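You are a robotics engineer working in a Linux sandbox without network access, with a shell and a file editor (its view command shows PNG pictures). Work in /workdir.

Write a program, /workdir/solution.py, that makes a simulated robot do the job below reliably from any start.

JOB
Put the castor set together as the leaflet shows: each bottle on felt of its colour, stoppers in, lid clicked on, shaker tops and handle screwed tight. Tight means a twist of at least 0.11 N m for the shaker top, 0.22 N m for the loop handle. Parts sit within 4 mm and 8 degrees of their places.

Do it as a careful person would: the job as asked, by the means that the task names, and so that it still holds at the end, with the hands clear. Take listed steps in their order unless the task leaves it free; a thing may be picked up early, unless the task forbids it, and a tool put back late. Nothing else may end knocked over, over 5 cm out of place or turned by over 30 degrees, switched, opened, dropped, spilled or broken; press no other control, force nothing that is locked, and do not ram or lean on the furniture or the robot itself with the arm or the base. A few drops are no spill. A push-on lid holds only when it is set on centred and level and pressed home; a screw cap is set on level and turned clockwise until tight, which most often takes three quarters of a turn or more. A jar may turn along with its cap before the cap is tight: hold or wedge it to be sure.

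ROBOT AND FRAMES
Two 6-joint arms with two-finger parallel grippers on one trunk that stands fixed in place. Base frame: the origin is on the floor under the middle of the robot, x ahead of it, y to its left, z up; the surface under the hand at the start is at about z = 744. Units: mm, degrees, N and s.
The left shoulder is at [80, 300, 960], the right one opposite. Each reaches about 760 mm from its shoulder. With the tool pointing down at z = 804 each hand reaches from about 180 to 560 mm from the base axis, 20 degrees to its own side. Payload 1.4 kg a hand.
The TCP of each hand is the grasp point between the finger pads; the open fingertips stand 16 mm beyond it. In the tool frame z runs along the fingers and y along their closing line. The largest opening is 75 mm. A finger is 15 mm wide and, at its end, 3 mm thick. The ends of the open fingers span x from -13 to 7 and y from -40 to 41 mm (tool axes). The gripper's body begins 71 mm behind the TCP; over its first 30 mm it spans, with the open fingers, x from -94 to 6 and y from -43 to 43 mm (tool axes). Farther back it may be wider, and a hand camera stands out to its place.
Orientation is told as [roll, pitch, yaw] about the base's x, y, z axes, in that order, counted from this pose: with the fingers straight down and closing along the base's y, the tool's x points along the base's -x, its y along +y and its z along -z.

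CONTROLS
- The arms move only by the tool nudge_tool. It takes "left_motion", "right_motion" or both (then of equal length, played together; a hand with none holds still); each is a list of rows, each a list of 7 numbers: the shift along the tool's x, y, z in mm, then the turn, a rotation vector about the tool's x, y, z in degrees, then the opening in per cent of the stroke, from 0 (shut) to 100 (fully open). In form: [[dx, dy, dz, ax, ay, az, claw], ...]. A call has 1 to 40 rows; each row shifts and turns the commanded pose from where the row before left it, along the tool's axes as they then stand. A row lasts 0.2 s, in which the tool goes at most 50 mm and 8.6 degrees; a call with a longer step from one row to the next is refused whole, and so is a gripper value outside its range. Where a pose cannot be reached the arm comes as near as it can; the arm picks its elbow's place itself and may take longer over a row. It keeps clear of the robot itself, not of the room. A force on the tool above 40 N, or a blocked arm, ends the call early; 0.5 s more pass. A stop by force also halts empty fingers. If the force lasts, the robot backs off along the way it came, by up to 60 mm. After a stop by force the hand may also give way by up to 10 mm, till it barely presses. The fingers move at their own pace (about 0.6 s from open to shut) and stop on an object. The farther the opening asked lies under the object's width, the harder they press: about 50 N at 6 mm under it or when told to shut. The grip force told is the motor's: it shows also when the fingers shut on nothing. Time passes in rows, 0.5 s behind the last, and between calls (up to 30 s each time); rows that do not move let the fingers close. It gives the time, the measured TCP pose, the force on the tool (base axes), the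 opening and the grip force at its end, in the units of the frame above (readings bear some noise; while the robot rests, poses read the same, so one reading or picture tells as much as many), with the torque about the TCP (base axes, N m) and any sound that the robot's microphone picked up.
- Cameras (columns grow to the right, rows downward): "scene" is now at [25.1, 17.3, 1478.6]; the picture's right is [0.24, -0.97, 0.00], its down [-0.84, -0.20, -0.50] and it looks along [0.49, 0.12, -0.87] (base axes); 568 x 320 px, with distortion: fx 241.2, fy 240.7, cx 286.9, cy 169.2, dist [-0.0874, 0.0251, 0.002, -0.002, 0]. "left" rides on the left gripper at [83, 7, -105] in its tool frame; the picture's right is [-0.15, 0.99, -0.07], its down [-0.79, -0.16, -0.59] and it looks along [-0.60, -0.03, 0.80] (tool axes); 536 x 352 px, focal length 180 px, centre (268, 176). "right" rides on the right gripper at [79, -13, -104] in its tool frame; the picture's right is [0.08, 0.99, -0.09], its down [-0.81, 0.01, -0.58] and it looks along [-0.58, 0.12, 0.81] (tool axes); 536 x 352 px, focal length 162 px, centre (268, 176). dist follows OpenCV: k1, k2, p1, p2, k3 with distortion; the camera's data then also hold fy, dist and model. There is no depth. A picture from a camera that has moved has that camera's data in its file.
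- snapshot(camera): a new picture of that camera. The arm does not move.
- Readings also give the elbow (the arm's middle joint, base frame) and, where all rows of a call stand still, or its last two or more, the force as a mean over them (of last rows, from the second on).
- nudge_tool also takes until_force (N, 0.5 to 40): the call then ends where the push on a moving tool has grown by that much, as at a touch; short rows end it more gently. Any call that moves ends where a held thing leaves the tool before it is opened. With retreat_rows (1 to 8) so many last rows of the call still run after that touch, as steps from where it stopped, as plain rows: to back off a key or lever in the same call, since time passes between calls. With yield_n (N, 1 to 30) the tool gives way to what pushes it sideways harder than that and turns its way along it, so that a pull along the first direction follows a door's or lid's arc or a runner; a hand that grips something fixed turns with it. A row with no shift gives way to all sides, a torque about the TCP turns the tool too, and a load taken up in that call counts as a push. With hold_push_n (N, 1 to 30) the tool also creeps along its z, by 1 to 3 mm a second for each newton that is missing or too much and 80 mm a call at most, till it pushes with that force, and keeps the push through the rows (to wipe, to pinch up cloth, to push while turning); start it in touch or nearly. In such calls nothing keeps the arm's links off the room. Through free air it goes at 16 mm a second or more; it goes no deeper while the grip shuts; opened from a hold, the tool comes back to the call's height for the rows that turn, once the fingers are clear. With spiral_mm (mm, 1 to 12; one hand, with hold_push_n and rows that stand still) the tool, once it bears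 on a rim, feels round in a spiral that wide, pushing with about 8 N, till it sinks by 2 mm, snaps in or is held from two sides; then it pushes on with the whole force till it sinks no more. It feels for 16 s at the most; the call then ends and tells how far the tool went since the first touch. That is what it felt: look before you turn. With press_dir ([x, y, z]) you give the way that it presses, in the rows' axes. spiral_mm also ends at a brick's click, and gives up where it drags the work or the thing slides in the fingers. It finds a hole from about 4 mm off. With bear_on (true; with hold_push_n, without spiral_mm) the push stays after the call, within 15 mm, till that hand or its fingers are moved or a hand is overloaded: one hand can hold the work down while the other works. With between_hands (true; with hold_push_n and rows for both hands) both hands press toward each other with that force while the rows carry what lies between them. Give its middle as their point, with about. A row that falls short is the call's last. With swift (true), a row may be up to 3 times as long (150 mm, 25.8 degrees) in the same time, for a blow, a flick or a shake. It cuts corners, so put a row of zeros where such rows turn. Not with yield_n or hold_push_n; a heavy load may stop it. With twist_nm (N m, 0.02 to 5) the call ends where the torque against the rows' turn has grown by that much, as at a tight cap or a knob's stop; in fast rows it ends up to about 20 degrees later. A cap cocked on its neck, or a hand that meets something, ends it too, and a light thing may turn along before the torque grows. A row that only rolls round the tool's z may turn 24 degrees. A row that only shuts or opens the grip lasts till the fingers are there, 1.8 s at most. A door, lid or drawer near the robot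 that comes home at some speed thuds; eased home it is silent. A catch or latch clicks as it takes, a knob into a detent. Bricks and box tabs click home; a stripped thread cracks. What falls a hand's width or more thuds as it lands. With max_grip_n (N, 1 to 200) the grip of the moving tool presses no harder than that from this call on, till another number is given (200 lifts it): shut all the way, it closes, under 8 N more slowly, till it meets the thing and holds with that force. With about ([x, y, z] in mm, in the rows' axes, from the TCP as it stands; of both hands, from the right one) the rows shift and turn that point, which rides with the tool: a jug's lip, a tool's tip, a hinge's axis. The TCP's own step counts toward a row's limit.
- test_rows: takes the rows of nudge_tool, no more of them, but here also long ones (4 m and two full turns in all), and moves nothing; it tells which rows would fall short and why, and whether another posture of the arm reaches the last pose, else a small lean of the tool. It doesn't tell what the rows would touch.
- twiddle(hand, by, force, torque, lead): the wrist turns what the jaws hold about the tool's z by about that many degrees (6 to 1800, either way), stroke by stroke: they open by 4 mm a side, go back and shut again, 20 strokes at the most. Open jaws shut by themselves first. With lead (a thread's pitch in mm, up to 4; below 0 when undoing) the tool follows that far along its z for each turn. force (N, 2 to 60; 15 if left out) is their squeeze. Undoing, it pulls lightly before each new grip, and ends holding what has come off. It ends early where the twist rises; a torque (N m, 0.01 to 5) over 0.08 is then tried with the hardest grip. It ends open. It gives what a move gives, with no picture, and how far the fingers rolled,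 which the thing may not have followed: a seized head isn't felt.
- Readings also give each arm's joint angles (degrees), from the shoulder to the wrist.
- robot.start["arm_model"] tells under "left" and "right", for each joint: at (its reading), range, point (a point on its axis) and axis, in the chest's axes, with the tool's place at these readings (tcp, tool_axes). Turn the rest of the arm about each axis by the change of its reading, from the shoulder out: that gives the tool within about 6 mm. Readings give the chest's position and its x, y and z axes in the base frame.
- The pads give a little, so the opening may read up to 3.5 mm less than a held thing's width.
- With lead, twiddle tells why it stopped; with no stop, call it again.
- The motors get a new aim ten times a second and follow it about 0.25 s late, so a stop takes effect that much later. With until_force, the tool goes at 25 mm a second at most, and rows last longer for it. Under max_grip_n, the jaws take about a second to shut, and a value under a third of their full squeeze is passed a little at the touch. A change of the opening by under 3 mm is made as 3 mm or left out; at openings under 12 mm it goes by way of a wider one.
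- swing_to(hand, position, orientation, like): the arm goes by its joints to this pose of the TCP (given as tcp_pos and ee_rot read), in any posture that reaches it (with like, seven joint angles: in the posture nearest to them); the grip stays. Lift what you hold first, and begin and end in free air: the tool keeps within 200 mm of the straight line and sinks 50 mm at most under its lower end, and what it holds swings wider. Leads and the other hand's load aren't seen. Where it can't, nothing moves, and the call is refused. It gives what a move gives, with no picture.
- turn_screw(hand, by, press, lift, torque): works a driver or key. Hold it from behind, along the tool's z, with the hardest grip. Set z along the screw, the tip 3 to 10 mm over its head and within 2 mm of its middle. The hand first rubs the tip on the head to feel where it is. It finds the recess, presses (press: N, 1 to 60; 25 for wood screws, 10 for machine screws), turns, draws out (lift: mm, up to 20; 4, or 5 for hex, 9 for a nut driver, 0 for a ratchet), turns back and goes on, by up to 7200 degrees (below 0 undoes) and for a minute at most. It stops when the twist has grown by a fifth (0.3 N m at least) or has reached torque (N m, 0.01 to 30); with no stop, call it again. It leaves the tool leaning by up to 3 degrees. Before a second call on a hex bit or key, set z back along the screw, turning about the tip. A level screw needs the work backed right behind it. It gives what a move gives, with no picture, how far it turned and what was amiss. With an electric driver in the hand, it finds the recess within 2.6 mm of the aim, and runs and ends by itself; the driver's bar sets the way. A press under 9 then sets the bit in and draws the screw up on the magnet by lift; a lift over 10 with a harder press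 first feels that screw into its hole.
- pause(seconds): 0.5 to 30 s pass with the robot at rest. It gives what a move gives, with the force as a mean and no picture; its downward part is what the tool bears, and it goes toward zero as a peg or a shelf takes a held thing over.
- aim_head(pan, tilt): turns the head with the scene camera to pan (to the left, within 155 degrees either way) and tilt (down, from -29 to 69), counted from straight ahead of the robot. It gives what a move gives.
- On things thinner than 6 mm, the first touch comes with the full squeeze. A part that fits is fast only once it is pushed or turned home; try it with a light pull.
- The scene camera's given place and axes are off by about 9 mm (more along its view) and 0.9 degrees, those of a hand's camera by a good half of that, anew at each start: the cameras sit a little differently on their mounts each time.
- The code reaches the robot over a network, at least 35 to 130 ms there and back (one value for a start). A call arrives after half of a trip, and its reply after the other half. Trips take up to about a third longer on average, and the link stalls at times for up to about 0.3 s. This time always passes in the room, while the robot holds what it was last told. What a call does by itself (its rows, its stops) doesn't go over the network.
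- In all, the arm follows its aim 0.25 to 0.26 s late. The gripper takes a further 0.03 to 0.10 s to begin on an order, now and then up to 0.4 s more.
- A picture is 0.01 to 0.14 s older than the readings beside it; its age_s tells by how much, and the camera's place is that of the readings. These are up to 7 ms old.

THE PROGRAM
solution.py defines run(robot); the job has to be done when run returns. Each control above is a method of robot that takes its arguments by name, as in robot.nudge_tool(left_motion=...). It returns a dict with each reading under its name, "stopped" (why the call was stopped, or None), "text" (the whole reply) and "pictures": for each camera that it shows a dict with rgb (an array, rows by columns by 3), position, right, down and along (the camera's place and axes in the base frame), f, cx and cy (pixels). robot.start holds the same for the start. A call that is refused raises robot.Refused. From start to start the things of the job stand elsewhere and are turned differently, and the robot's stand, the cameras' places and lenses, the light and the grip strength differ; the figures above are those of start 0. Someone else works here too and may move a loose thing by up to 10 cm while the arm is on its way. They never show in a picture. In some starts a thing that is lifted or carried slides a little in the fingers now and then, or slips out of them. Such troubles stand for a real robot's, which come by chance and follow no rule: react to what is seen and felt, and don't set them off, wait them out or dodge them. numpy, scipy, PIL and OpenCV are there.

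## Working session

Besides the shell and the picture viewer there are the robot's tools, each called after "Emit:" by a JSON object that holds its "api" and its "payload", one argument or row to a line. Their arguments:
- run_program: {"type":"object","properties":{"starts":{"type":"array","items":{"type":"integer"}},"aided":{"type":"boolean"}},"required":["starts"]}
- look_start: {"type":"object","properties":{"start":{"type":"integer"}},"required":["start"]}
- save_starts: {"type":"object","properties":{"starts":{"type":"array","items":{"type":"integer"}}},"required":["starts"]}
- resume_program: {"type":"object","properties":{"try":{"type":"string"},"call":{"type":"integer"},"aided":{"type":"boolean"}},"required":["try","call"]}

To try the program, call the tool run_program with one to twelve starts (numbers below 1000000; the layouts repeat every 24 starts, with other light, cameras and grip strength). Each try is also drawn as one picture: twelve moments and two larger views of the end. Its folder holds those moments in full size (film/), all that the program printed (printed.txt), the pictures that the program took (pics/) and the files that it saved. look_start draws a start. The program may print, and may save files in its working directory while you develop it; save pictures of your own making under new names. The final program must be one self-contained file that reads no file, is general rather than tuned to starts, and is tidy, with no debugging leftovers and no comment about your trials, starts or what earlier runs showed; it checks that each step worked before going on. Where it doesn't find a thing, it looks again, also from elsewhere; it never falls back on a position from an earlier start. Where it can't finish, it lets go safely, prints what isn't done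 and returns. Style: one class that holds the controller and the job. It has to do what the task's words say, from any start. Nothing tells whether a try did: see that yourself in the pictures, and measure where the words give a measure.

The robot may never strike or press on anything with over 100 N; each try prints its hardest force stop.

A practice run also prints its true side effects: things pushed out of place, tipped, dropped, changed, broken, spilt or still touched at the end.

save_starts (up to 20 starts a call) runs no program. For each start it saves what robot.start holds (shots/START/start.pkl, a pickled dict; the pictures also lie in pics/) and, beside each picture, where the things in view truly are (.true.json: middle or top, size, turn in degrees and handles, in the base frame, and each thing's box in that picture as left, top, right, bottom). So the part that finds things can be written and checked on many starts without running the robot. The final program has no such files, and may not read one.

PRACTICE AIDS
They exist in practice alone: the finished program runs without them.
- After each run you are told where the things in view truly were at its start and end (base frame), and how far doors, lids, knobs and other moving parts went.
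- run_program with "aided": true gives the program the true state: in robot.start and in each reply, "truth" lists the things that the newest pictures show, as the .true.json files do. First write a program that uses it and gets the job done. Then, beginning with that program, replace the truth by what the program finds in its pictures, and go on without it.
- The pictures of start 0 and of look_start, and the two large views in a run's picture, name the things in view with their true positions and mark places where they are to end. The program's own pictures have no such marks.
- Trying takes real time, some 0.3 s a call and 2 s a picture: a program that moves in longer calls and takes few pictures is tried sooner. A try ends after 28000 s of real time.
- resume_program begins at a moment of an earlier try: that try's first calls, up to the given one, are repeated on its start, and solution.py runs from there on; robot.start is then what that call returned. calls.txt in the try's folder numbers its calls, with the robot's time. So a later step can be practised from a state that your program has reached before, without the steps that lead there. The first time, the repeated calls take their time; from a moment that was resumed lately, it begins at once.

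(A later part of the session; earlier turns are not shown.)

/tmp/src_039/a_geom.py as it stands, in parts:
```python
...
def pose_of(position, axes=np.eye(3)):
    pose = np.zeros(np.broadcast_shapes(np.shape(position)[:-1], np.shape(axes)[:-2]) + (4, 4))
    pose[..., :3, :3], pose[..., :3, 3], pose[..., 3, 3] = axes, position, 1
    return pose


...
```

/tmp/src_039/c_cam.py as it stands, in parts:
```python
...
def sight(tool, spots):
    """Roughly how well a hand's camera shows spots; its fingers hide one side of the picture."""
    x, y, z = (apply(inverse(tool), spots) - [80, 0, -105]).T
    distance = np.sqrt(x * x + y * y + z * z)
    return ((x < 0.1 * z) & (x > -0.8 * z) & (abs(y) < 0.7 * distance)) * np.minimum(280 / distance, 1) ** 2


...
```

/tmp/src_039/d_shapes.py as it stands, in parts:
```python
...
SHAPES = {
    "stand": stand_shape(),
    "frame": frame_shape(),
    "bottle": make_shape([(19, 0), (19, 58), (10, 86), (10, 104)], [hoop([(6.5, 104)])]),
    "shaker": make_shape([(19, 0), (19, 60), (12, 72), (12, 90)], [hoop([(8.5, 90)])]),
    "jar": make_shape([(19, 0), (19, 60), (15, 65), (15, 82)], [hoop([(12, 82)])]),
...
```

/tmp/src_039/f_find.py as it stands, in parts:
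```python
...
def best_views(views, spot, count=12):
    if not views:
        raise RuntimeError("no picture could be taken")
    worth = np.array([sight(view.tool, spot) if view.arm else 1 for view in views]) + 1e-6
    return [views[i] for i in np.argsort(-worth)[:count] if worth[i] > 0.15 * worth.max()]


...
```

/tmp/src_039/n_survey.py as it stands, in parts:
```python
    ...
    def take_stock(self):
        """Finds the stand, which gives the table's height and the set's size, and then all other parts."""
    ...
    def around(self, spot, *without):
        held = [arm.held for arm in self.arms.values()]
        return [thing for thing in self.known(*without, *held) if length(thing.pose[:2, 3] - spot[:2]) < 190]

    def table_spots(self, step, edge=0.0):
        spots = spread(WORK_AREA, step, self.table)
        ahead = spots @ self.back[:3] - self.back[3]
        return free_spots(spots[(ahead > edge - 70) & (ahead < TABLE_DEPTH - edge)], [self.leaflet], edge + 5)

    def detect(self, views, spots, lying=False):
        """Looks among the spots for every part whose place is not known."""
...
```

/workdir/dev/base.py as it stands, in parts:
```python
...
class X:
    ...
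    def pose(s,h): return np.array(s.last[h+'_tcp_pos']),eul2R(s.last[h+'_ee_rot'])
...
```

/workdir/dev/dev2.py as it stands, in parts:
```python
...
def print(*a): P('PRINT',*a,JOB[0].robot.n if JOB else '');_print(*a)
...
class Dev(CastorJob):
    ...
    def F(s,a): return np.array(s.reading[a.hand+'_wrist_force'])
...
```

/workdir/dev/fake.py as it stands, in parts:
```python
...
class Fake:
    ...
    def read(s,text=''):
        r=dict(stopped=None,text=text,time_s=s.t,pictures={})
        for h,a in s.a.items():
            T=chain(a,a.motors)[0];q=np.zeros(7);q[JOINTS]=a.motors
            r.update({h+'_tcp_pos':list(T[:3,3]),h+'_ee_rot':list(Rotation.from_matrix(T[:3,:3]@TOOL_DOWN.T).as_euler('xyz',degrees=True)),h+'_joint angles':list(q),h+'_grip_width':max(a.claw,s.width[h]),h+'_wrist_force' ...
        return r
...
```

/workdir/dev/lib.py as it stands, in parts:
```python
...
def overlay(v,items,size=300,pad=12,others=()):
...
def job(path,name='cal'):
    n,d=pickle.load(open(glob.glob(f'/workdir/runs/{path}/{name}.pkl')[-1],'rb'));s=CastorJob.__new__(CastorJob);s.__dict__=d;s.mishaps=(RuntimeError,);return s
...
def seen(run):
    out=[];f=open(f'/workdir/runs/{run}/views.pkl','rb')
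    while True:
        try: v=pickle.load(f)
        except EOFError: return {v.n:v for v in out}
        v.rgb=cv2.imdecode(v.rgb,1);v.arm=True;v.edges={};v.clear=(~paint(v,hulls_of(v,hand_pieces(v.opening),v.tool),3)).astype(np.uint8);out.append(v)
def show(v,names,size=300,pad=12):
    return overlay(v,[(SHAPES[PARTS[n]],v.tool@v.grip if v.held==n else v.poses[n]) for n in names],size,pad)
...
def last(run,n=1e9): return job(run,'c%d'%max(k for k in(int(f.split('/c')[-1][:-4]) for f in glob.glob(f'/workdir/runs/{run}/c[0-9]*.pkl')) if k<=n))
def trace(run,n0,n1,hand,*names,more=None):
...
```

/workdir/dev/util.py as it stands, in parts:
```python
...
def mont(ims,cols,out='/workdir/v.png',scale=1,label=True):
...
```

```bash
cd /workdir && grep -A62 -m1 '# STOPPER 1' runs/039_start33/log.txt | cut -c1-200; echo; echo ======34;  grep -A30 -m1 '# STOPPER 1' runs/039_start34/log.txt | cut -c1-170
```

```text
# STOPPER 1 c423 t 909
 plan right 53 53 22.4 cost 7.6 5.8
  fit 430 stopper 1 3 [-0.  1. -1.] 38 e-t [-0.8  3.   3.3] t0 y-15
  held 436 20.9 e-t [0.8 2.  3.2] t3 y-17
  side 447 [2.4 1.1 1.3 0.  0.  0. ] 30 [ 2.1  1.1  1.2 -0.1 -2.3  0. ] 31 e-t [-2.8  0.9  3.4] t2 y-47
  held 447 20.9 e-t [-2.8  0.9  3.4] t2 y-47
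  fit 447 yellow bottle 3 [-2.4 -0.5  0.4] 53 e-t [-0.7  2.7  3.5] t0 y150
  press 457 [-0.3  0.1  0.3] -1,-1,6.9:4 -1,-0,6.9:4 -1,0,6.9:8 -1,1,3.8:10 -1,1,3.8:11 -0,2,4.3:12 20.9
  press 464 [-0.3  0.1  0.3] -0,2,4.4:12 -2,1,0.9:13 -1,2,0.7:17 -1,3,-1.1:16 -1,2,-1.8:17 -1,2,-1.1:21 -2,3,-7.1:22 20.7
  press 481 [1.4 1.7 3.4] -2,-2,1.4:1 -2,-1,-2.1:3 -2,-1,-2.2:3 -2,-1,-2.4:7 -1,-0,-2.3:12 -1,0,-2.6:11 20.7
  press 489 [1.4 1.7 3.4] -1,0,-2.6:10 -1,1,-2.5:13 -1,2,-1.0:17 -1,3,0.7:21 -2,2,-5.0:21 -3,2,-6.8:23 -3,2,-6.8:24 -3,3,-7.3:25 20.7
  press 506 [0.4 2.2 0.1] -2,-2,5.6:1 -2,-2,1.4:3 -1,-2,-2.7:4 -1,-2,-2.5:5 -1,-1,-2.6:6 -1,-0,-2.5:10 -1,-0,-3.1:12 20.7
  press 514 [0.4 2.2 0.1] -1,-0,-3.0:11 -0,1,-2.1:14 0,1,-1.4:18 -1,1,-1.1:20 -2,2,-3.4:22 -2,2,-4.9:24 -2,2,-6.4:24 -2,2,-7.3:25 20.7
  press 530 [-1.1  0.6 -0.7] 1,-1,0.1:0 1,-1,-2.6:3 1,-0,-2.5:5 1,0,-2.4:6 1,1,-2.5:10 1,1,-2.5:12 20.7
  press 537 [-1.1  0.6 -0.7] 2,1,-2.5:12 2,1,-2.4:14 1,2,-3.4:18 3,3,-1.2:17 1,3,-1.1:20 1,3,-4.0:22 1,2,-7.1:22 20.7
  press 555 [-0.9  0.5  0.1] 0,-1,4.6:1 0,-1,2.8:2 1,-1,1.7:3 1,-1,1.3:2 0,-1,-2.3:4 0,-0,-2.6:6 0,1,-2.5:11 1,1,-2.8:12 20.7
  press 560 [-0.9  0.5  0.1] 1,1,-2.7:11 0,2,-3.2:15 1,2,-1.5:17 0,3,-1.6:21 -1,3,-7.6:23 20.7
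  press 578 [ 0.1 -0.7  1. ] -1,-0,7.0:2 -1,0,2.8:2 -0,0,1.4:2 -1,-0,-2.6:2 -1,0,-2.6:4 -1,1,-2.7:6 -0,2,-2.7:12 0,2,-2.6:11 20.7
  press 583 [ 0.1 -0.7  1. ] 0,2,-2.6:11 -0,3,-3.0:13 0,3,-1.9:17 -1,3,-1.7:20 -2,4,-7.2:23 20.7
  press 600 [ 1.5 -1.7  1.2] -2,1,2.5:1 -1,1,-0.2:1 -1,1,-2.6:4 -0,2,-2.5:4 -0,2,-2.5:6 -1,3,-2.5:11 -0,3,-2.5:11 20.7
  press 605 [ 1.5 -1.7  1.2] -0,3,-2.6:11 -1,4,-2.7:15 -1,4,-2.6:18 -2,5,-1.2:20 -4,6,-7.3:22 20.7
TRUTH off yellow oil bottle 26 [554.   9. 854.] 18 call 609
TRUTH off yellow oil bottle 27 [541.  52. 853.] 17 call 611
SWUNG 618 [ 0.5 -1.7  2.2  0.   0.   0. ] 19 [ 3.2  2.1  2.3  0.1 -5.4  0. ] 27 e-t [-1.2  0.7  1.7] t1 y-47
  held 618 20.7 e-t [-1.2  0.7  1.7] t1 y-47
  fit 618 yellow bottle 3 [-1.2  4.1  2.8] 20 e-t [ -2.6   0.3 -32.5] t1 y151
  press 629 [ -9.3  -7.1 -15. ] 20.7
  press 641 [ -9.4  -5.2 -14.9] 20.7
  press 653 [ -9.6  -6.4 -14.6] 20.7
  press 665 [ -8.   -5.4 -15.3] 20.7
  press 675 [-11.1   1.5 -12. ] 20.7
  press 675 [-11.1   1.5 -12. ] 20.7
  press 691 [0.8 5.2 4.7] 0,-4,1.4:2 0,-3,-3.8:5 1,-3,-3.8:5 3,-1,-3.8:8 2,-0,-3.9:11 3,0,-3.3:11 20.7
  press 699 [0.8 5.2 4.7] 3,0,-3.4:12 3,1,-4.4:15 3,1,-4.4:16 2,1,-5.3:19 3,1,-5.4:18 3,1,-3.2:21 3,1,-6.3:22 2,1,-7.9:22 20.7
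  press 716 [0.1 3.5 0.7] -1,-4,3.8:1 -1,-3,-0.3:2 -0,-3,-4.1:3 -0,-3,-4.2:5 -0,-2,-4.4:7 0,-1,-4.3:10 0,-1,-4.3:10 20.7
  press 721 [0.1 3.5 0.7] 0,-1,-4.5:9 0,-0,-4.6:15 1,0,-3.3:17 2,1,-2.1:20 0,-0,-7.1:23 20.7
  press 737 [-0.7  1.6 -1.6] -1,-3,2.7:1 -1,-2,-3.8:2 -0,-1,-4.5:4 -0,-0,-4.4:7 0,-0,-4.7:10 1,1,-4.4:12 20.7
  press 742 [-0.7  1.6 -1.6] 1,1,-4.5:11 1,1,-4.7:14 1,2,-3.3:18 2,2,-3.3:20 1,2,-8.3:23 20.7
  press 758 [ 0.2 -0.6 -0.5] -1,0,4.8:2 -1,0,0.3:2 -0,1,-0.3:2 -0,2,-4.4:6 0,2,-4.7:8 1,3,-4.7:11 1,3,-4.6:12 20.7
  press 764 [ 0.2 -0.6 -0.5] 1,3,-4.7:11 1,4,-4.9:17 1,4,-5.8:18 1,4,-5.6:18 1,5,-3.6:20 -0,4,-9.3:22 20.7
  press 783 [ 1.1 -1.8  0.2] -2,1,3.3:1 -2,2,0.4:2 -1,2,-0.8:2 -1,2,-4.9:4 -1,2,-5.0:5 0,4,-4.8:9 0,4,-5.0:10 1,5,-4.5:10 20.7
  press 788 [ 1.1 -1.8  0.2] 1,5,-4.5:10 -0,5,-5.0:14 1,6,-3.7:17 -1,5,-3.6:20 -1,5,-7.0:23 20.7
  press 805 [ 2.1 -2.  -0.1] -2,1,2.1:0 -2,2,-0.7:2 -1,2,-5.3:4 -1,3,-5.3:5 -0,4,-5.0:9 0,5,-4.9:10 0,5,-4.9:11 20.7
  press 810 [ 2.1 -2.  -0.1] 0,5,-4.9:11 0,5,-5.0:13 0,6,-4.2:17 -1,6,-5.0:21 -1,6,-7.8:22 20.7
  press 826 [ 2.6 -3.  -0.4] -5,-0,0.8:1 -4,1,-5.0:2 -4,1,-5.2:5 -4,1,-5.2:7 -4,2,-5.2:10 -4,2,-5.2:11 20.7
  press 831 [ 2.6 -3.  -0.4] -4,2,-5.2:13 -3,3,-5.2:16 -3,3,-5.7:18 -3,3,-4.3:21 -4,3,-10.0:22 20.7
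  press 847 [ 0.8 -0.8  0.4] -3,-0,0.6:2 -2,0,-5.1:3 -1,1,-4.7:6 1,3,-4.9:8 1,3,-4.8:9 1,3,-4.8:10 20.7
  press 853 [ 0.8 -0.8  0.4] 1,3,-4.9:9 1,3,-4.8:13 0,4,-5.9:19 1,5,-4.0:17 0,4,-3.6:20 -0,4,-9.2:22 20.7
  press 864 [-0.2 -0.  -0.7] -3,-2,0.5:1 -2,-1,-5.2:4 -1,0,-5.3:5 -0,1,-5.2:9 0,1,-5.2:10 0,1,-5.2:13 20.7
  press 870 [-0.2 -0.  -0.7] 0,2,-5.2:13 1,3,-5.0:16 2,4,-3.8:18 1,3,-4.0:20 -1,5,-6.5:22 -0,4,-8.6:24 20.7
  press 887 [-1.1  1.4 -0.7] -1,-4,1.5:0 -0,-2,-1.7:3 -0,-2,-5.3:4 0,-2,-5.4:5 1,-1,-5.2:9 1,0,-5.2:9 1,0,-5.2:11 20.7
  press 892 [-1.1  1.4 -0.7] 1,0,-5.3:11 1,1,-5.2:15 1,2,-4.1:20 0,1,-4.0:19 -1,1,-9.7:22 20.7
  press 909 [-0.7  1.8 -0.4] -1,-3,2.3:1 -1,-2,-2.0:2 -0,-2,-5.8:4 1,-1,-5.6:5 1,-0,-5.4:8 2,0,-5.5:11 1,1,-5.5:11 20.7
  press 914 [-0.7  1.8 -0.4] 1,1,-5.5:11 2,1,-5.4:13 2,2,-4.4:17 2,3,-2.8:20 0,2,-8.5:23 20.7
  press 931 [-0.6  0.7  0.1] -0,-1,1.7:2 1,-0,-1.5:3 1,-1,-5.4:5 1,-0,-5.4:5 1,1,-5.7:9 2,2,-5.7:12 2,2,-5.6:10 20.7
  press 936 [-0.6  0.7  0.1] 2,2,-5.7:11 2,2,-5.9:14 2,3,-4.6:18 1,3,-4.4:20 1,3,-10.2:23 20.7
  press 949 [-0.2 -0.2  0.5] -1,-0,4.5:1 -1,-0,-0.0:2 -0,1,-1.2:2 -0,1,-1.9:3 -0,1,-5.8:7 1,2,-5.8:8 1,2,-5.7:13 1,3,-5.8:11 20.7
  press 954 [-0.2 -0.2  0.5] 1,3,-5.8:12 1,4,-5.8:17 1,4,-6.0:19 0,4,-4.5:20 -0,4,-8.0:23 20.7
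  press 971 [ 0.6 -1.7  0.3] -2,0,2.9:0 -2,1,-1.1:2 -1,1,-5.8:1 -1,1,-5.9:5 -1,2,-5.8:10 0,3,-5.9:13 2,4,-5.3:14 20.7
  press 976 [ 0.6 -1.7  0.3] 2,4,-5.3:11 1,4,-6.1:13 2,6,-4.4:17 1,5,-4.3:20 0,6,-8.7:23 20.7
PRINT Trying again: the stopper 1 does not go into its seat. 978
# STOPPER 1 c978 t 1683
  press 983 [ 0.6 -1.7  0.3] -3,8,74.8:3 20.7

======34
# STOPPER 1 c395 t 863
 plan left 30 30 21.9 cost 4.0 4.5
LOST 401 stopper 1 3 [-2.2  1.4 -3.5] 3 e-t [ 71.6 327.5   3.3] t0 y-106
PRINT Trying again: the stopper 1 is not where it was. 401
# STOPPER 1 c401 t 881
FOUND stopper 1 e-t [-306.7 -496.5  -11.4] t0 y-78 444
 plan right -21 56 21.9 cost 8.0 6.1
  fit 451 stopper 1 3 [-0.   0.2 -0. ] 15 e-t [-308.5 -493.6  -15.3] t0 y-78
PRINT Trying again: the fingers missed the stopper 1. 460
# STOPPER 1 c463 t 1037
FOUND stopper 1 e-t [-328.  -356.   -10.1] t0 y-78 473
 plan right -37 44 21.9 cost 9.0 5.2
  fit 480 stopper 1 3 [ 0.1 -0.2  0.1] 14 e-t [-321.1 -357.7  -18.2] t0 y-78
PRINT Trying again: the hand does not get to the stopper 1. 486
# STOPPER 1 c489 t 1108
FOUND stopper 1 e-t [-324.1 -350.6  -19.4] t0 y-78 499
PRINT Trying again: no grip brings the stopper 1 to its place. 499
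# STOPPER 1 c499 t 1129
FOUND stopper 1 e-t [-325.5 -347.5  -17.1] t0 y-78 509
PRINT Trying again: no grip brings the stopper 1 to its place. 509
# STOPPER 1 c509 t 1149
FOUND stopper 1 e-t [-324.9 -347.7  -17.6] t0 y-78 519
PRINT Trying again: no grip brings the stopper 1 to its place. 519
# STOPPER 1 c519 t 1170
FOUND stopper 1 e-t [-325.  -347.8  -17.5] t0 y-78 529
PRINT Trying again: no grip brings the stopper 1 to its place. 529
# STOPPER 1 c529 t 1190
FOUND stopper 1 e-t [-325.5 -348.8  -17.1] t0 y-78 539
PRINT Trying again: no grip brings the stopper 1 to its place. 539
# STOPPER 1 c539 t 1211
FOUND stopper 1 e-t [-325.9 -346.8  -15.7] t0 y-78 549
```

```bash
cd /workdir/dev && export OPENBLAS_NUM_THREADS=1 && cat > c15.py <<'E'
from lib import *
r='039_start20';trace(r,295,303,'left','blue');trace(r,320,325,'left','blue');trace(r,405,410,'left','blue')
V=seen(r);N=[n for n in V if 288<=n<=294 or 338<=n<=344];print(N)
ims=[show(V[n],['blue jar'],300,25) for n in N]
mont(ims,3,'/workdir/v.png') if 0 else cv2.imwrite('/workdir/v.png',np.vstack([np.hstack(ims[:3]),np.hstack(ims[3:6])])[...,::-1])
E
python3 c15.py; grep -v '^  ' ../runs/039_start20/log.txt | sed -n '52,100p' | cut -c1-150
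```

```text
295 glide 484.8 175.6 781.6 F -1 0 2 o44 | 458 135 755 t90 
296 settle 482.1 175.5 779.1 F -7 -1 1 o44 | 458 135 755 t90 
297 glide 480.2 164.5 760.8 F -0 1 1 o44 | 458 135 755 t90 
298 bear 479.6 164.6 759.9 F 1 1 -0 o44 | 458 135 755 t90 
299 set_cla 479.3 164.5 760.0 F -0 -0 0 o36 | 458 135 755 t90 
300 set_cla 479.3 164.3 760.0 F 1 0 -1 o51 | 463 131 755 t90 
301 bear 479.4 164.3 760.0 F 0 -1 -0 o51 | 463 131 755 t90 
302 set_cla 479.4 164.3 760.0 F 2 1 -0 o64 | 463 131 755 t90 
303 glide 483.7 189.3 795.8 F 0 -1 -3 o64 | 463 131 755 t90 
320 glide 486.0 163.6 780.8 F 9 -2 -1 o44 | 463 131 755 t90 
321 glide 482.7 160.5 760.5 F -1 0 2 o44 | 463 131 755 t90 
322 bear 482.3 160.6 760.1 F 1 -0 -1 o44 | 463 131 755 t90 
323 set_cla 482.4 160.4 760.1 F 0 0 1 o36 | 462 131 755 t90 
324 set_cla 482.4 160.4 760.1 F 0 0 -1 o51 | 462 131 755 t90 
325 bear 482.4 160.5 760.2 F 0 0 -0 o51 | 462 131 755 t90 
405 glide 479.4 167.6 781.7 F 7 -1 -1 o45 | 461 132 755 t90 
406 glide 478.7 162.9 760.5 F 0 0 2 o45 | 461 132 755 t90 
407 bear 478.9 162.9 759.9 F 2 0 0 o45 | 461 132 755 t90 
408 set_cla 479.3 162.8 760.0 F 3 0 -0 o36 | 460 132 755 t90 
409 set_cla 479.3 162.8 760.0 F 3 0 -1 o51 | 460 131 755 t90 
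410 bear 479.3 162.8 760.0 F 1 0 -0 o51 | 460 131 755 t90 
[289, 292, 294, 339, 342, 344]
# STOPPER 1 c552 t 1233
 plan right 20 20 21.6 cost 3.5 4.2
# STOPPER 2 c603 t 1338
 plan right 44 44 21.6 cost 5.0 5.3
TRUTH off red vinegar bottle 25 [510. -95. 847.] 5 call 788
TRUTH off red vinegar bottle 30 [555. -92. 844.] 28 call 792
TRUTH off red vinegar bottle 29 [555. -93. 844.] 27 call 796
LOST 797 red bottle 3 [-1.3  0.4  2. ] 13 e-t [-24.9 -15.2 -35.2] t27 y-53
PRINT Trying again: the red bottle is not where it was. 797
# RED BOTTLE c797 t 1623
FOUND red bottle e-t [ 26.1  50.2 -78.1] t55 y-10 808
# STOPPER 2 c813 t 1669
 plan right 20 20 21.6 cost 3.4 4.2
TRUTH off red vinegar bottle 123 [450. -17. 755.] 90 call 815
TRUTH off glass stopper 65 [406. -56. 754.] 93 call 815
TRUTH off mustard lid 47 [475.  72. 753.] 0 call 815
LOST 819 stopper 2 3 [ 5.7 -2.6  1.6] 3 e-t [-30.9  51.4   9.3] t93 y-169
PRINT Trying again: the stopper 2 is not where it was. 819
# STOPPER 2 c819 t 1691
FOUND stopper 2 e-t [ 65.2 132.9  -5.4] t93 y-169 830
 plan left 12 90 21.6 cost 39.7 9.7
PRINT Trying again: the fingers missed the stopper 2. 846
# STOPPER 2 c849 t 1778
TRUTH off mustard lid 48 [477.  71. 753.] 0 call 851
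FOUND stopper 2 e-t [-0.8 -0.3  2.1] t93 y-169 859
 plan left -14 80 21.6 cost 18.5 8.4
TRUTH off red vinegar bottle 125 [448. -15. 764.] 79 call 871
TRUTH off red vinegar bottle 27 [541. -84. 843.] 15 call 873
TRUTH off red vinegar bottle 28 [ 503. -105.  842.] 14 call 875
SWUNG 882 [2. 2. 0. 0. 0. 0.] 16 [ 1.   2.5 -0.8  0.2 -8.2  0. ] 30 e-t [-3.9  0.7  2.7] t17 y126
LOST 882 red bottle 3 [ 6.7 -2.7 -3.8] 16 e-t [-12.2   7.5 -37.9] t13 y-159
PRINT Trying again: the red bottle is not where it was. 882
# RED BOTTLE c882 t 1884
FOUND red bottle e-t [ 15.2 -87.6 -19.7] t18 y171 892
PRINT Trying again: there is no free place for the stopper 2. 892
# RED BOTTLE c892 t 1902
FOUND red bottle e-t [ 16.3  14.6 -84.8] t95 y99 902
# STOPPER 2 c914 t 1951
 plan left -30 60 21.6 cost 9.5 6.4
TRUTH off red vinegar bottle 433 [466. 324. 766.] 106 call 916
TRUTH off red vinegar bottle 432 [465. 323. 787.] 106 call 929
TRUTH off red vinegar bottle 52 [530. -54. 833.] 5 call 932
TRUTH off red vinegar bottle 78 [458. -63. 844.] 19 call 934
TRUTH off red vinegar bottle 33 [510. -75. 846.] 26 call 936
SWUNG 941 [ 3.3  4.7 -2.7  0.   0.   0. ] 12 [-1.1  2.  -0.4 -0.  18.   0. ] 28 e-t [-0.1 -2.6  2.4] t22 y136
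MOVED [5.  1.  1.1] [-0.  0.  0.] 941 20.3 e-t [-0.6 -0.9 -2.4] t22 y136
LOST 941 red bottle 3 [-2.   4.7  2.3] 13 e-t [ 11.3 -25.7 -32.5] t25 y-153
PRINT Trying again: the red bottle is not where it was. 941
# RED BOTTLE c941 t 2031
```

View /workdir/v.png

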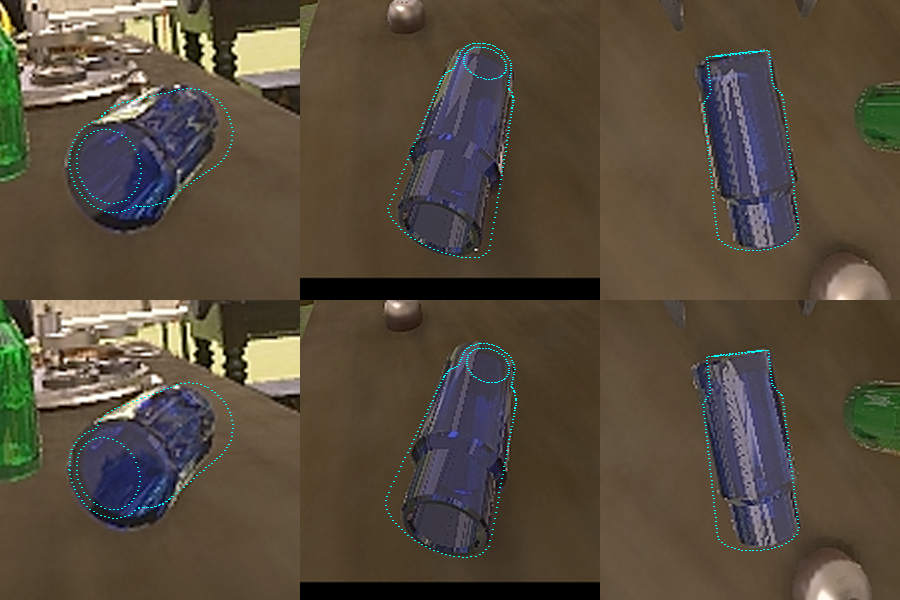

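```bash
cd /workdir/dev && export OPENBLAS_NUM_THREADS=1 && for k in 25 29 16 19 20 24 28 31 33 34 36 37; do for n in 1 2; do echo -n "$k s$n: "; grep -A14 "# STOPPER $n" ../runs/039_start$k/log.txt | grep -E '^ plan|  press' | head -3 | awk '{if($1=="plan") printf "tilt %s ", $4; else {printf "| %s %s ", $(NF-2), $(NF-1)}}'; grep -A24 "# STOPPER $n" ../runs/039_start$k/log.txt | grep -m1 '=>' | cut -c1-60; done; done; for k in 25 29 16 19 24 28 31 34 36 37; do echo -n "$k lid: "; grep -A14 "# LID" ../runs/039_start$k/log.txt | grep -E '^ plan|  press' | head -4 | awk '{if($1=="plan") printf "tilt %s ", $4; else {printf "| %s %s ", $(NF-2), $(NF-1)}}'; echo; done
cat > c16.py <<'E'
from lib import *
s=job('039_start34','sv');V=list(s.views);s0=last('039_start34',200)
for n,t in s0.things.items(): print(n,None if t.pose is None else t.pose[:3,3].round())
print(s0.back,s0.leaflet.round())
import lib
o=lib.refine
def rf(v,k,*a,**kw):
    f=o(v,k,*a,**kw)
    if k=='stopper': print(k,f.pose[:3,3].round(),round(f.score,2),f.count)
    return f
lib.refine=rf;s.tour=lambda *a:0
s.take_stock()
P=pose_of([678,62,s.table],np.eye(3)*s.scale);f=o(V,'stopper',P,s.around(P[:3,3]),8);print('true',f.pose[:3,3],f.score,f.count)
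ims=[overlay(v,[(SHAPES['stopper'],f.pose)],200,25) for v in best_views(V,f.pose[:3,3],5)]
for n in('stopper 1','stopper 2'):
    p=s0.things[n].pose;ims+=[overlay(v,[(SHAPES['stopper'],p)],200,25) for v in (best_views(V,p[:3,3],5)*5)[:5]]
cv2.imwrite('/workdir/v.png',np.vstack([np.hstack(ims[i:i+5]) for i in(0,5,10)])[...,::-1])
E
python3 c16.py
```

```text
25 s1: tilt 50 | 3,2,6.2:12 4,3,6.8:13 | 2,2,-4.8:24 2,-1,-1.6:-0   => [ 0.7  0.4 -1.2] e-t [-1.9 -0.7  1.9] t0 y124
25 s2: tilt 35 | -1,-0,-0.8:12 -1,-0,-0.7:12 | -2,-0,-3.9:24 -2,-1,-4.2:26   => [ 1.7  1.5 -1.3] e-t [-0.8  0.4  2. ] t0 y37
29 s1: tilt 35 | 3,1,7.5:13 3,1,7.7:13 | 1,-2,-1.4:26 1,-2,-2.2:28   => [ 1.1  0.8 -1.1] e-t [1.3 0.1 0.4] t0 y-148
29 s2: tilt 44 | 1,0,7.8:12 2,0,8.0:14 | 2,-2,-2.1:24 1,-2,-1.7:29   => [-0.1 -0.5 -1.4] e-t [0.3 1.  0.6] t0 y-13
16 s1: tilt 20 | -0,-0,4.6:12 -0,-0,4.5:12 | -1,-1,-4.9:25 -1,-1,-5.4:27   => [-0.7  1.1  0.2] e-t [0.7 2.1 3.2] t0 y54
16 s2: tilt 47 | 1,-1,4.5:8 2,-1,5.1:10 | 1,-2,-5.4:22 1,-3,-5.6:24   => [-0.1 -0.1 -0.6] e-t [0.3 0.8 2.1] t0 y81
19 s1: tilt 30 | -0,1,6.0:13 -0,1,6.1:13 | -2,3,-4.2:26 -2,3,-4.6:28   => [ 0.   0.4 -1.2] e-t [-1.5 -0.7  3.8] t0 y-105
19 s2: tilt 35 | -2,-1,8.4:3 -2,-1,8.3:8 | -2,3,-5.5:23 -2,3,-5.7:26   => [-0.  -0.9 -1.2] e-t [-1.3 -0.4  3.8] t0 y10
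20 s1: tilt 20 | 1,-0,4.6:14 1,0,4.5:14 | 1,0,-3.3:25 1,0,-3.8:26   => [ 0.9 -1.2 -0.2] e-t [ 0.1 -1.9  3.3] t0 y-99
20 s2: tilt 44 | 0,1,3.9:10 1,1,4.0:11 | -1,1,-7.0:22 -1,1,-7.3:23   => [-6.9  3.6  3.4] e-t [  57.3 -429.4   45.2] t106 y-1
24 s1: tilt 44 | -1,0,2.2:12 -0,0,1.8:12 | -1,0,-2.4:25 -1,-0,-2.3:27   => [ 0.5 -1.4 -0.5] e-t [-1.3 -0.   1.8] t0 y-12
24 s2: tilt 40 | 1,1,6.9:12 2,2,7.0:13 | 0,-0,-3.1:25 0,-0,-2.9:26   => [ 0.8 -0.6 -1.2] e-t [-0.1  0.9  1.3] t0 y74
28 s1: tilt 20 | 1,1,-1.1:15 1,1,-1.2:16 | 0,1,-3.7:24 0,2,-3.5:27   => [ 1.9  0.6 -1.7] e-t [0.9 0.4 4.4] t0 y-121
28 s2: tilt 30 | 0,1,6.9:14 0,1,6.7:13 | -1,1,-5.1:24 -1,1,-5.3:26   => [ 0.6  0.7 -1.4] e-t [-0.4  0.2  4.1] t0 y85
31 s1: tilt 44 | 1,1,6.9:12 1,2,6.9:13 | 1,1,-2.6:26 1,1,-2.2:26   => [ 0.8 -0.8 -0.5] e-t [2.2 0.2 0.8] t0 y153
31 s2: tilt 30 | 0,0,0.3:11 0,1,0.5:15 | -0,-0,-2.8:27 0,-1,-2.8:27   => [ 0.6 -0.3 -0.2] e-t [ 1.5 -0.   1.5] t0 y-42
33 s1: tilt 53 | -1,1,3.8:11 -0,2,4.3:12 | -1,2,-1.1:21 -2,3,-7.1:22   => [-2.   0.2  1.6] e-t [5.  0.3 4.5] t0 y-107
33 s2: tilt 30 | -2,2,0.2:6 -2,2,0.2:6 tilt 30   => [-2.   0.2  1.6] e-t [5.  0.3 4.5] t0 y-107
34 s1: tilt 30 tilt 56 tilt 44   => [0.7 0.6 0.1] e-t [1.4 2.8 4.1] t0 y-140
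34 s2: tilt 20 | -0,-0,3.3:11 -0,-0,2.6:11 | -1,-0,-3.5:26 -0,-0,-3.9:27   => [0.7 0.6 0.1] e-t [1.4 2.8 4.1] t0 y-140
36 s1: tilt 20 | 1,1,6.6:9 1,1,6.5:10 | 1,1,-0.6:25 1,1,-0.2:25   => [ 0.9  0.7 -0.8] e-t [ 0.1 -1.   2.9] t0 y102
36 s2: tilt 40 | 1,2,5.8:12 1,2,5.9:13 | 0,2,-4.8:24 0,1,-4.6:26   => [ 0.4  0.8 -0.5] e-t [-0.2 -1.5  3.2] t0 y174
37 s1: tilt 30 | 0,1,3.7:11 0,1,3.6:12 | -1,1,-4.1:25 -1,1,-4.3:26   => [ 0.2  1.  -1.6] e-t [0.7 2.3 1.3] t0 y98
37 s2: tilt 30 | 1,-1,1.3:14 1,-1,1.3:13 | 1,-2,-6.4:26 0,-2,-7.1:28   => [ 1.1  0.4 -1.4] e-t [0.3 1.8 1.5] t0 y19
25 lid: tilt 44 | -0,-1,1.1:11 -0,-1,1.1:12 | -1,-1,1.0:13 -1,-1,0.3:15 
29 lid: tilt 30 | -1,-1,1.4:14 -0,-2,1.4:14 | -0,-2,1.8:18 -2,-2,-0.8:21 
16 lid: tilt 20 | 0,0,0.5:9 0,0,0.3:10 | 0,0,-0.1:13 1,-0,-1.0:15 
19 lid: tilt 10 | -0,0,0.7:10 -0,-0,0.8:15 | -1,-0,0.7:19 0,-1,0.5:21 
24 lid: tilt 20 | 1,-1,-0.1:15 1,-1,-0.3:14 | 1,-1,-0.3:15 1,-1,-1.5:18 tilt 60 
28 lid: tilt 10 | -0,-1,-0.2:9 -0,-2,-1.2:13 | -0.5 -0.7] 
31 lid: tilt 20 tilt 20 | 2,-1,0.6:12 2,-1,0.6:13 | 2,-1,0.5:13 1,-1,-0.2:16 
34 lid: tilt 0 | -0,0,-0.2:10 -0,0,-0.2:12 | -0,0,-0.5:17 0,0,-1.4:19 tilt 60 
36 lid: tilt 30 | 0,-1,0.2:11 1,-1,0.2:13 | -1,-1,-1.1:20 -1,-0,-2.1:20 
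37 lid: tilt 10 tilt 10 | -0,0,-0.5:10 -0,0,-0.5:10 | -0,-0,-0.5:10 -0,-1,-1.7:13 
stand [394. 206. 744.]
frame [394. 206. 790.]
holder [631. -37. 742.]
yellow bottle [619. 469. 741.]
red bottle [348. 434. 742.]
blue jar [409. 603. 742.]
white shaker [581. 298. 742.]
green shaker [556. 221. 742.]
handle [ 477. -102.  755.]
lid [288. 415. 742.]
top 1 [298. 609. 744.]
top 2 [263. 355. 743.]
stopper 1 [639. 476. 746.]
stopper 2 [565. 152. 743.]
[  -0.97   -0.23    0.   -670.29] [[ 618.  417.  733.]
 [ 615.  416.  735.]
 [ 779.  456. 1013.]
 [ 776.  455. 1015.]
 [ 726.  -33.  733.]
 [ 723.  -34.  735.]
 [ 887.    6. 1013.]
 [ 884.    5. 1015.]]
stopper [287. 412. 740.] 0.19 923
stopper [296. 604. 739.] 0.2 538
stopper [265. 355. 742.] 0.2 781
stopper [615. -36. 757.] 0.05 946
stopper [559. -18. 757.] 0.06 1085
stopper [691. -74. 756.] -0.03 477
stopper [565. 152. 743.] 0.34 962
stopper [678.  62. 743.] 0.27 737
stopper [265. 355. 742.] 0.21 780
stopper [295. 602. 741.] 0.2 532
stopper [639. 476. 747.] 0.38 26
stopper [287. 412. 739.] 0.19 916
stopper [625. -34. 755.] 0.08 756
stopper [568. -14. 755.] 0.09 865
true [678.32  62.39 741.83] 0.27418036947444996 735
```

View /workdir/v.png

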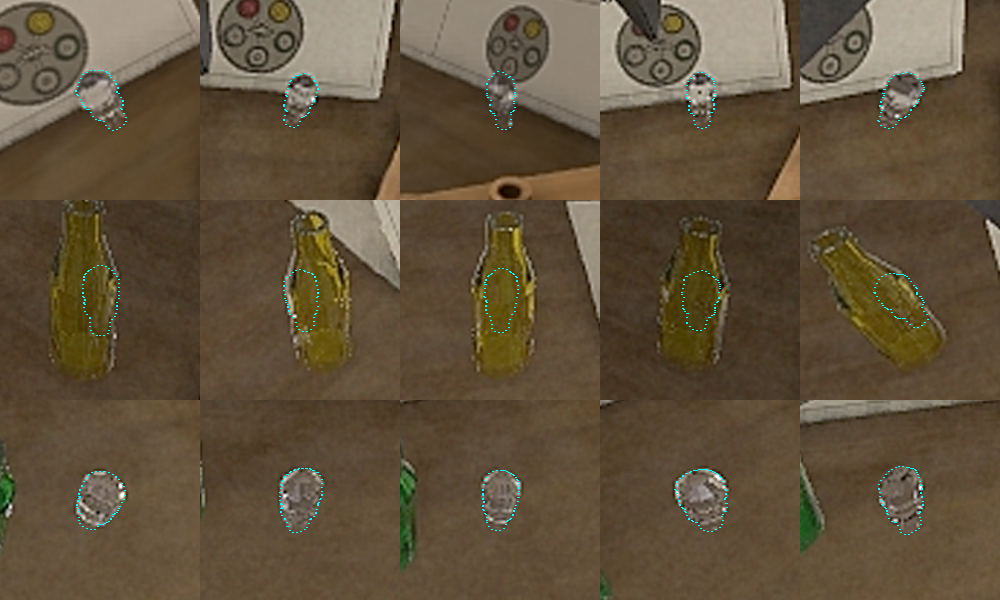

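```bash
cd /workdir/dev && export OPENBLAS_NUM_THREADS=1 && cat > c17.py <<'E'
import glob,re,numpy as np,collections
D=collections.defaultdict(list)
for f in sorted(glob.glob('/workdir/runs/03[569]_*/log.txt')):
    L=open(f).read().split('\n')
    for a,l in zip(L,L[1:]):
        m=re.match(r'(  fit|LOST) (\d+) ([a-z]+)[a-z ]*?(?: \d)? (\d) \[.*?\] (-?\d+) e-t \[(.*?)\] t(\d+)',l)
        if m and (a.startswith(' plan') or a.startswith('STAGE')):
            e=np.array(m[6].split(),float)
            if np.hypot(*e[:2])<9:
                D[m[3],int(m[7])>45].append(int(m[5]))
                if m[1]=='LOST': print(f[14:26],l[:100])
for k,v in sorted(D.items()): print(k,len(v),sorted(v)[:8],np.median(v))
E
python3 c17.py; cat > c18.py <<'E'
from lib import *
import lib
r='039_start34';s=job(r,'c401');V=seen(r);W=[v for n,v in V.items() if 401<n<=444];print(len(W))
o=lib.refine;F=[]
def rf(v,k,*a,**kw):
    f=o(v,k,*a,**kw)
    if k=='stopper': print(k,f.pose[:3,3].round(),round(f.score,2),f.count);F.append(f)
    return f
lib.refine=rf
for ly in(False,True): s.detect(W,s.table_spots(3),ly)
P=pose_of([678,62,s.table],np.eye(3)*s.scale);f=o(W,'stopper',P,s.around(P[:3,3]),8);print('true',f.pose[:3,3],f.score,f.count,[round(float(sight(v.tool,P[:3,3])),2) for v in W])
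ims=[]
for p in(f.pose,s.things['stopper 1'].pose): ims+=[overlay(v,[(SHAPES['stopper'],p)],200,25) for v in (best_views(W,p[:3,3],5)*5)[:5]]
cv2.imwrite('/workdir/v.png',np.vstack([np.hstack(ims[i:i+5]) for i in(0,5)])[...,::-1])
E
python3 c18.py
```

```text
039_start20/ LOST 344 blue jar 3 [-0.1 -0.1 -0.1] 32 e-t [ 3.  -0.6  1.4] t90 y147
039_start20/ LOST 361 blue jar 3 [-0.1  0.1 -0. ] 35 e-t [1.9 0.7 3.2] t90 y147
('blue', False) 24 [35, 37, 38, 40, 41, 41, 42, 43] 46.0
('blue', True) 8 [28, 30, 30, 31, 32, 32, 34, 35] 31.5
('frame', False) 23 [46, 47, 47, 48, 50, 50, 51, 51] 54.0
('green', False) 24 [39, 39, 39, 39, 39, 39, 40, 40] 45.0
('handle', False) 1 [38] 38.0
('handle', True) 45 [24, 30, 30, 37, 38, 40, 40, 41] 47.0
('lid', False) 22 [41, 42, 42, 42, 44, 45, 45, 48] 49.5
('red', False) 27 [35, 35, 35, 35, 35, 36, 37, 39] 44.0
('stopper', False) 48 [24, 24, 25, 25, 26, 26, 27, 27] 32.0
('stopper', True) 3 [18, 26, 31] 26.0
('top', False) 49 [39, 41, 41, 42, 42, 43, 43, 43] 47.0
('white', False) 24 [47, 54, 57, 58, 58, 60, 60, 61] 65.5
('yellow', False) 24 [32, 33, 34, 34, 35, 35, 37, 37] 40.0
21
stopper [ 434. -459.  742.] 0.11 490
stopper [678.  62. 742.] 0.13 255
stopper [241. 124. 742.] 0.02 378
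stopper [211. 102. 743.] 0.11 68
stopper [261.  67. 744.] 0.04 366
stopper [ 386. -475.  747.] 0.05 136
stopper [ 563. -489.  736.] 0.08 440
stopper [275. 644. 761.] 0.11 104
stopper [ 349. -297.  759.] 0.12 598
stopper [ 804. -181.  760.] 0.13 370
stopper [517. 136. 746.] 0.04 295
stopper [ 365. -414.  745.] 0.18 167
true [678.15  62.15 741.85] 0.12834197 255 [0.24, 0.0, 0.0, 0.0, 0.0, 0.33, 0.0, 0.0, 0.32, 0.0, 0.21, 0.0, 0.0, 0.0, 0.0, 0.15, 0.4, 0.47, 0.0, 0.2, 0.18]
```

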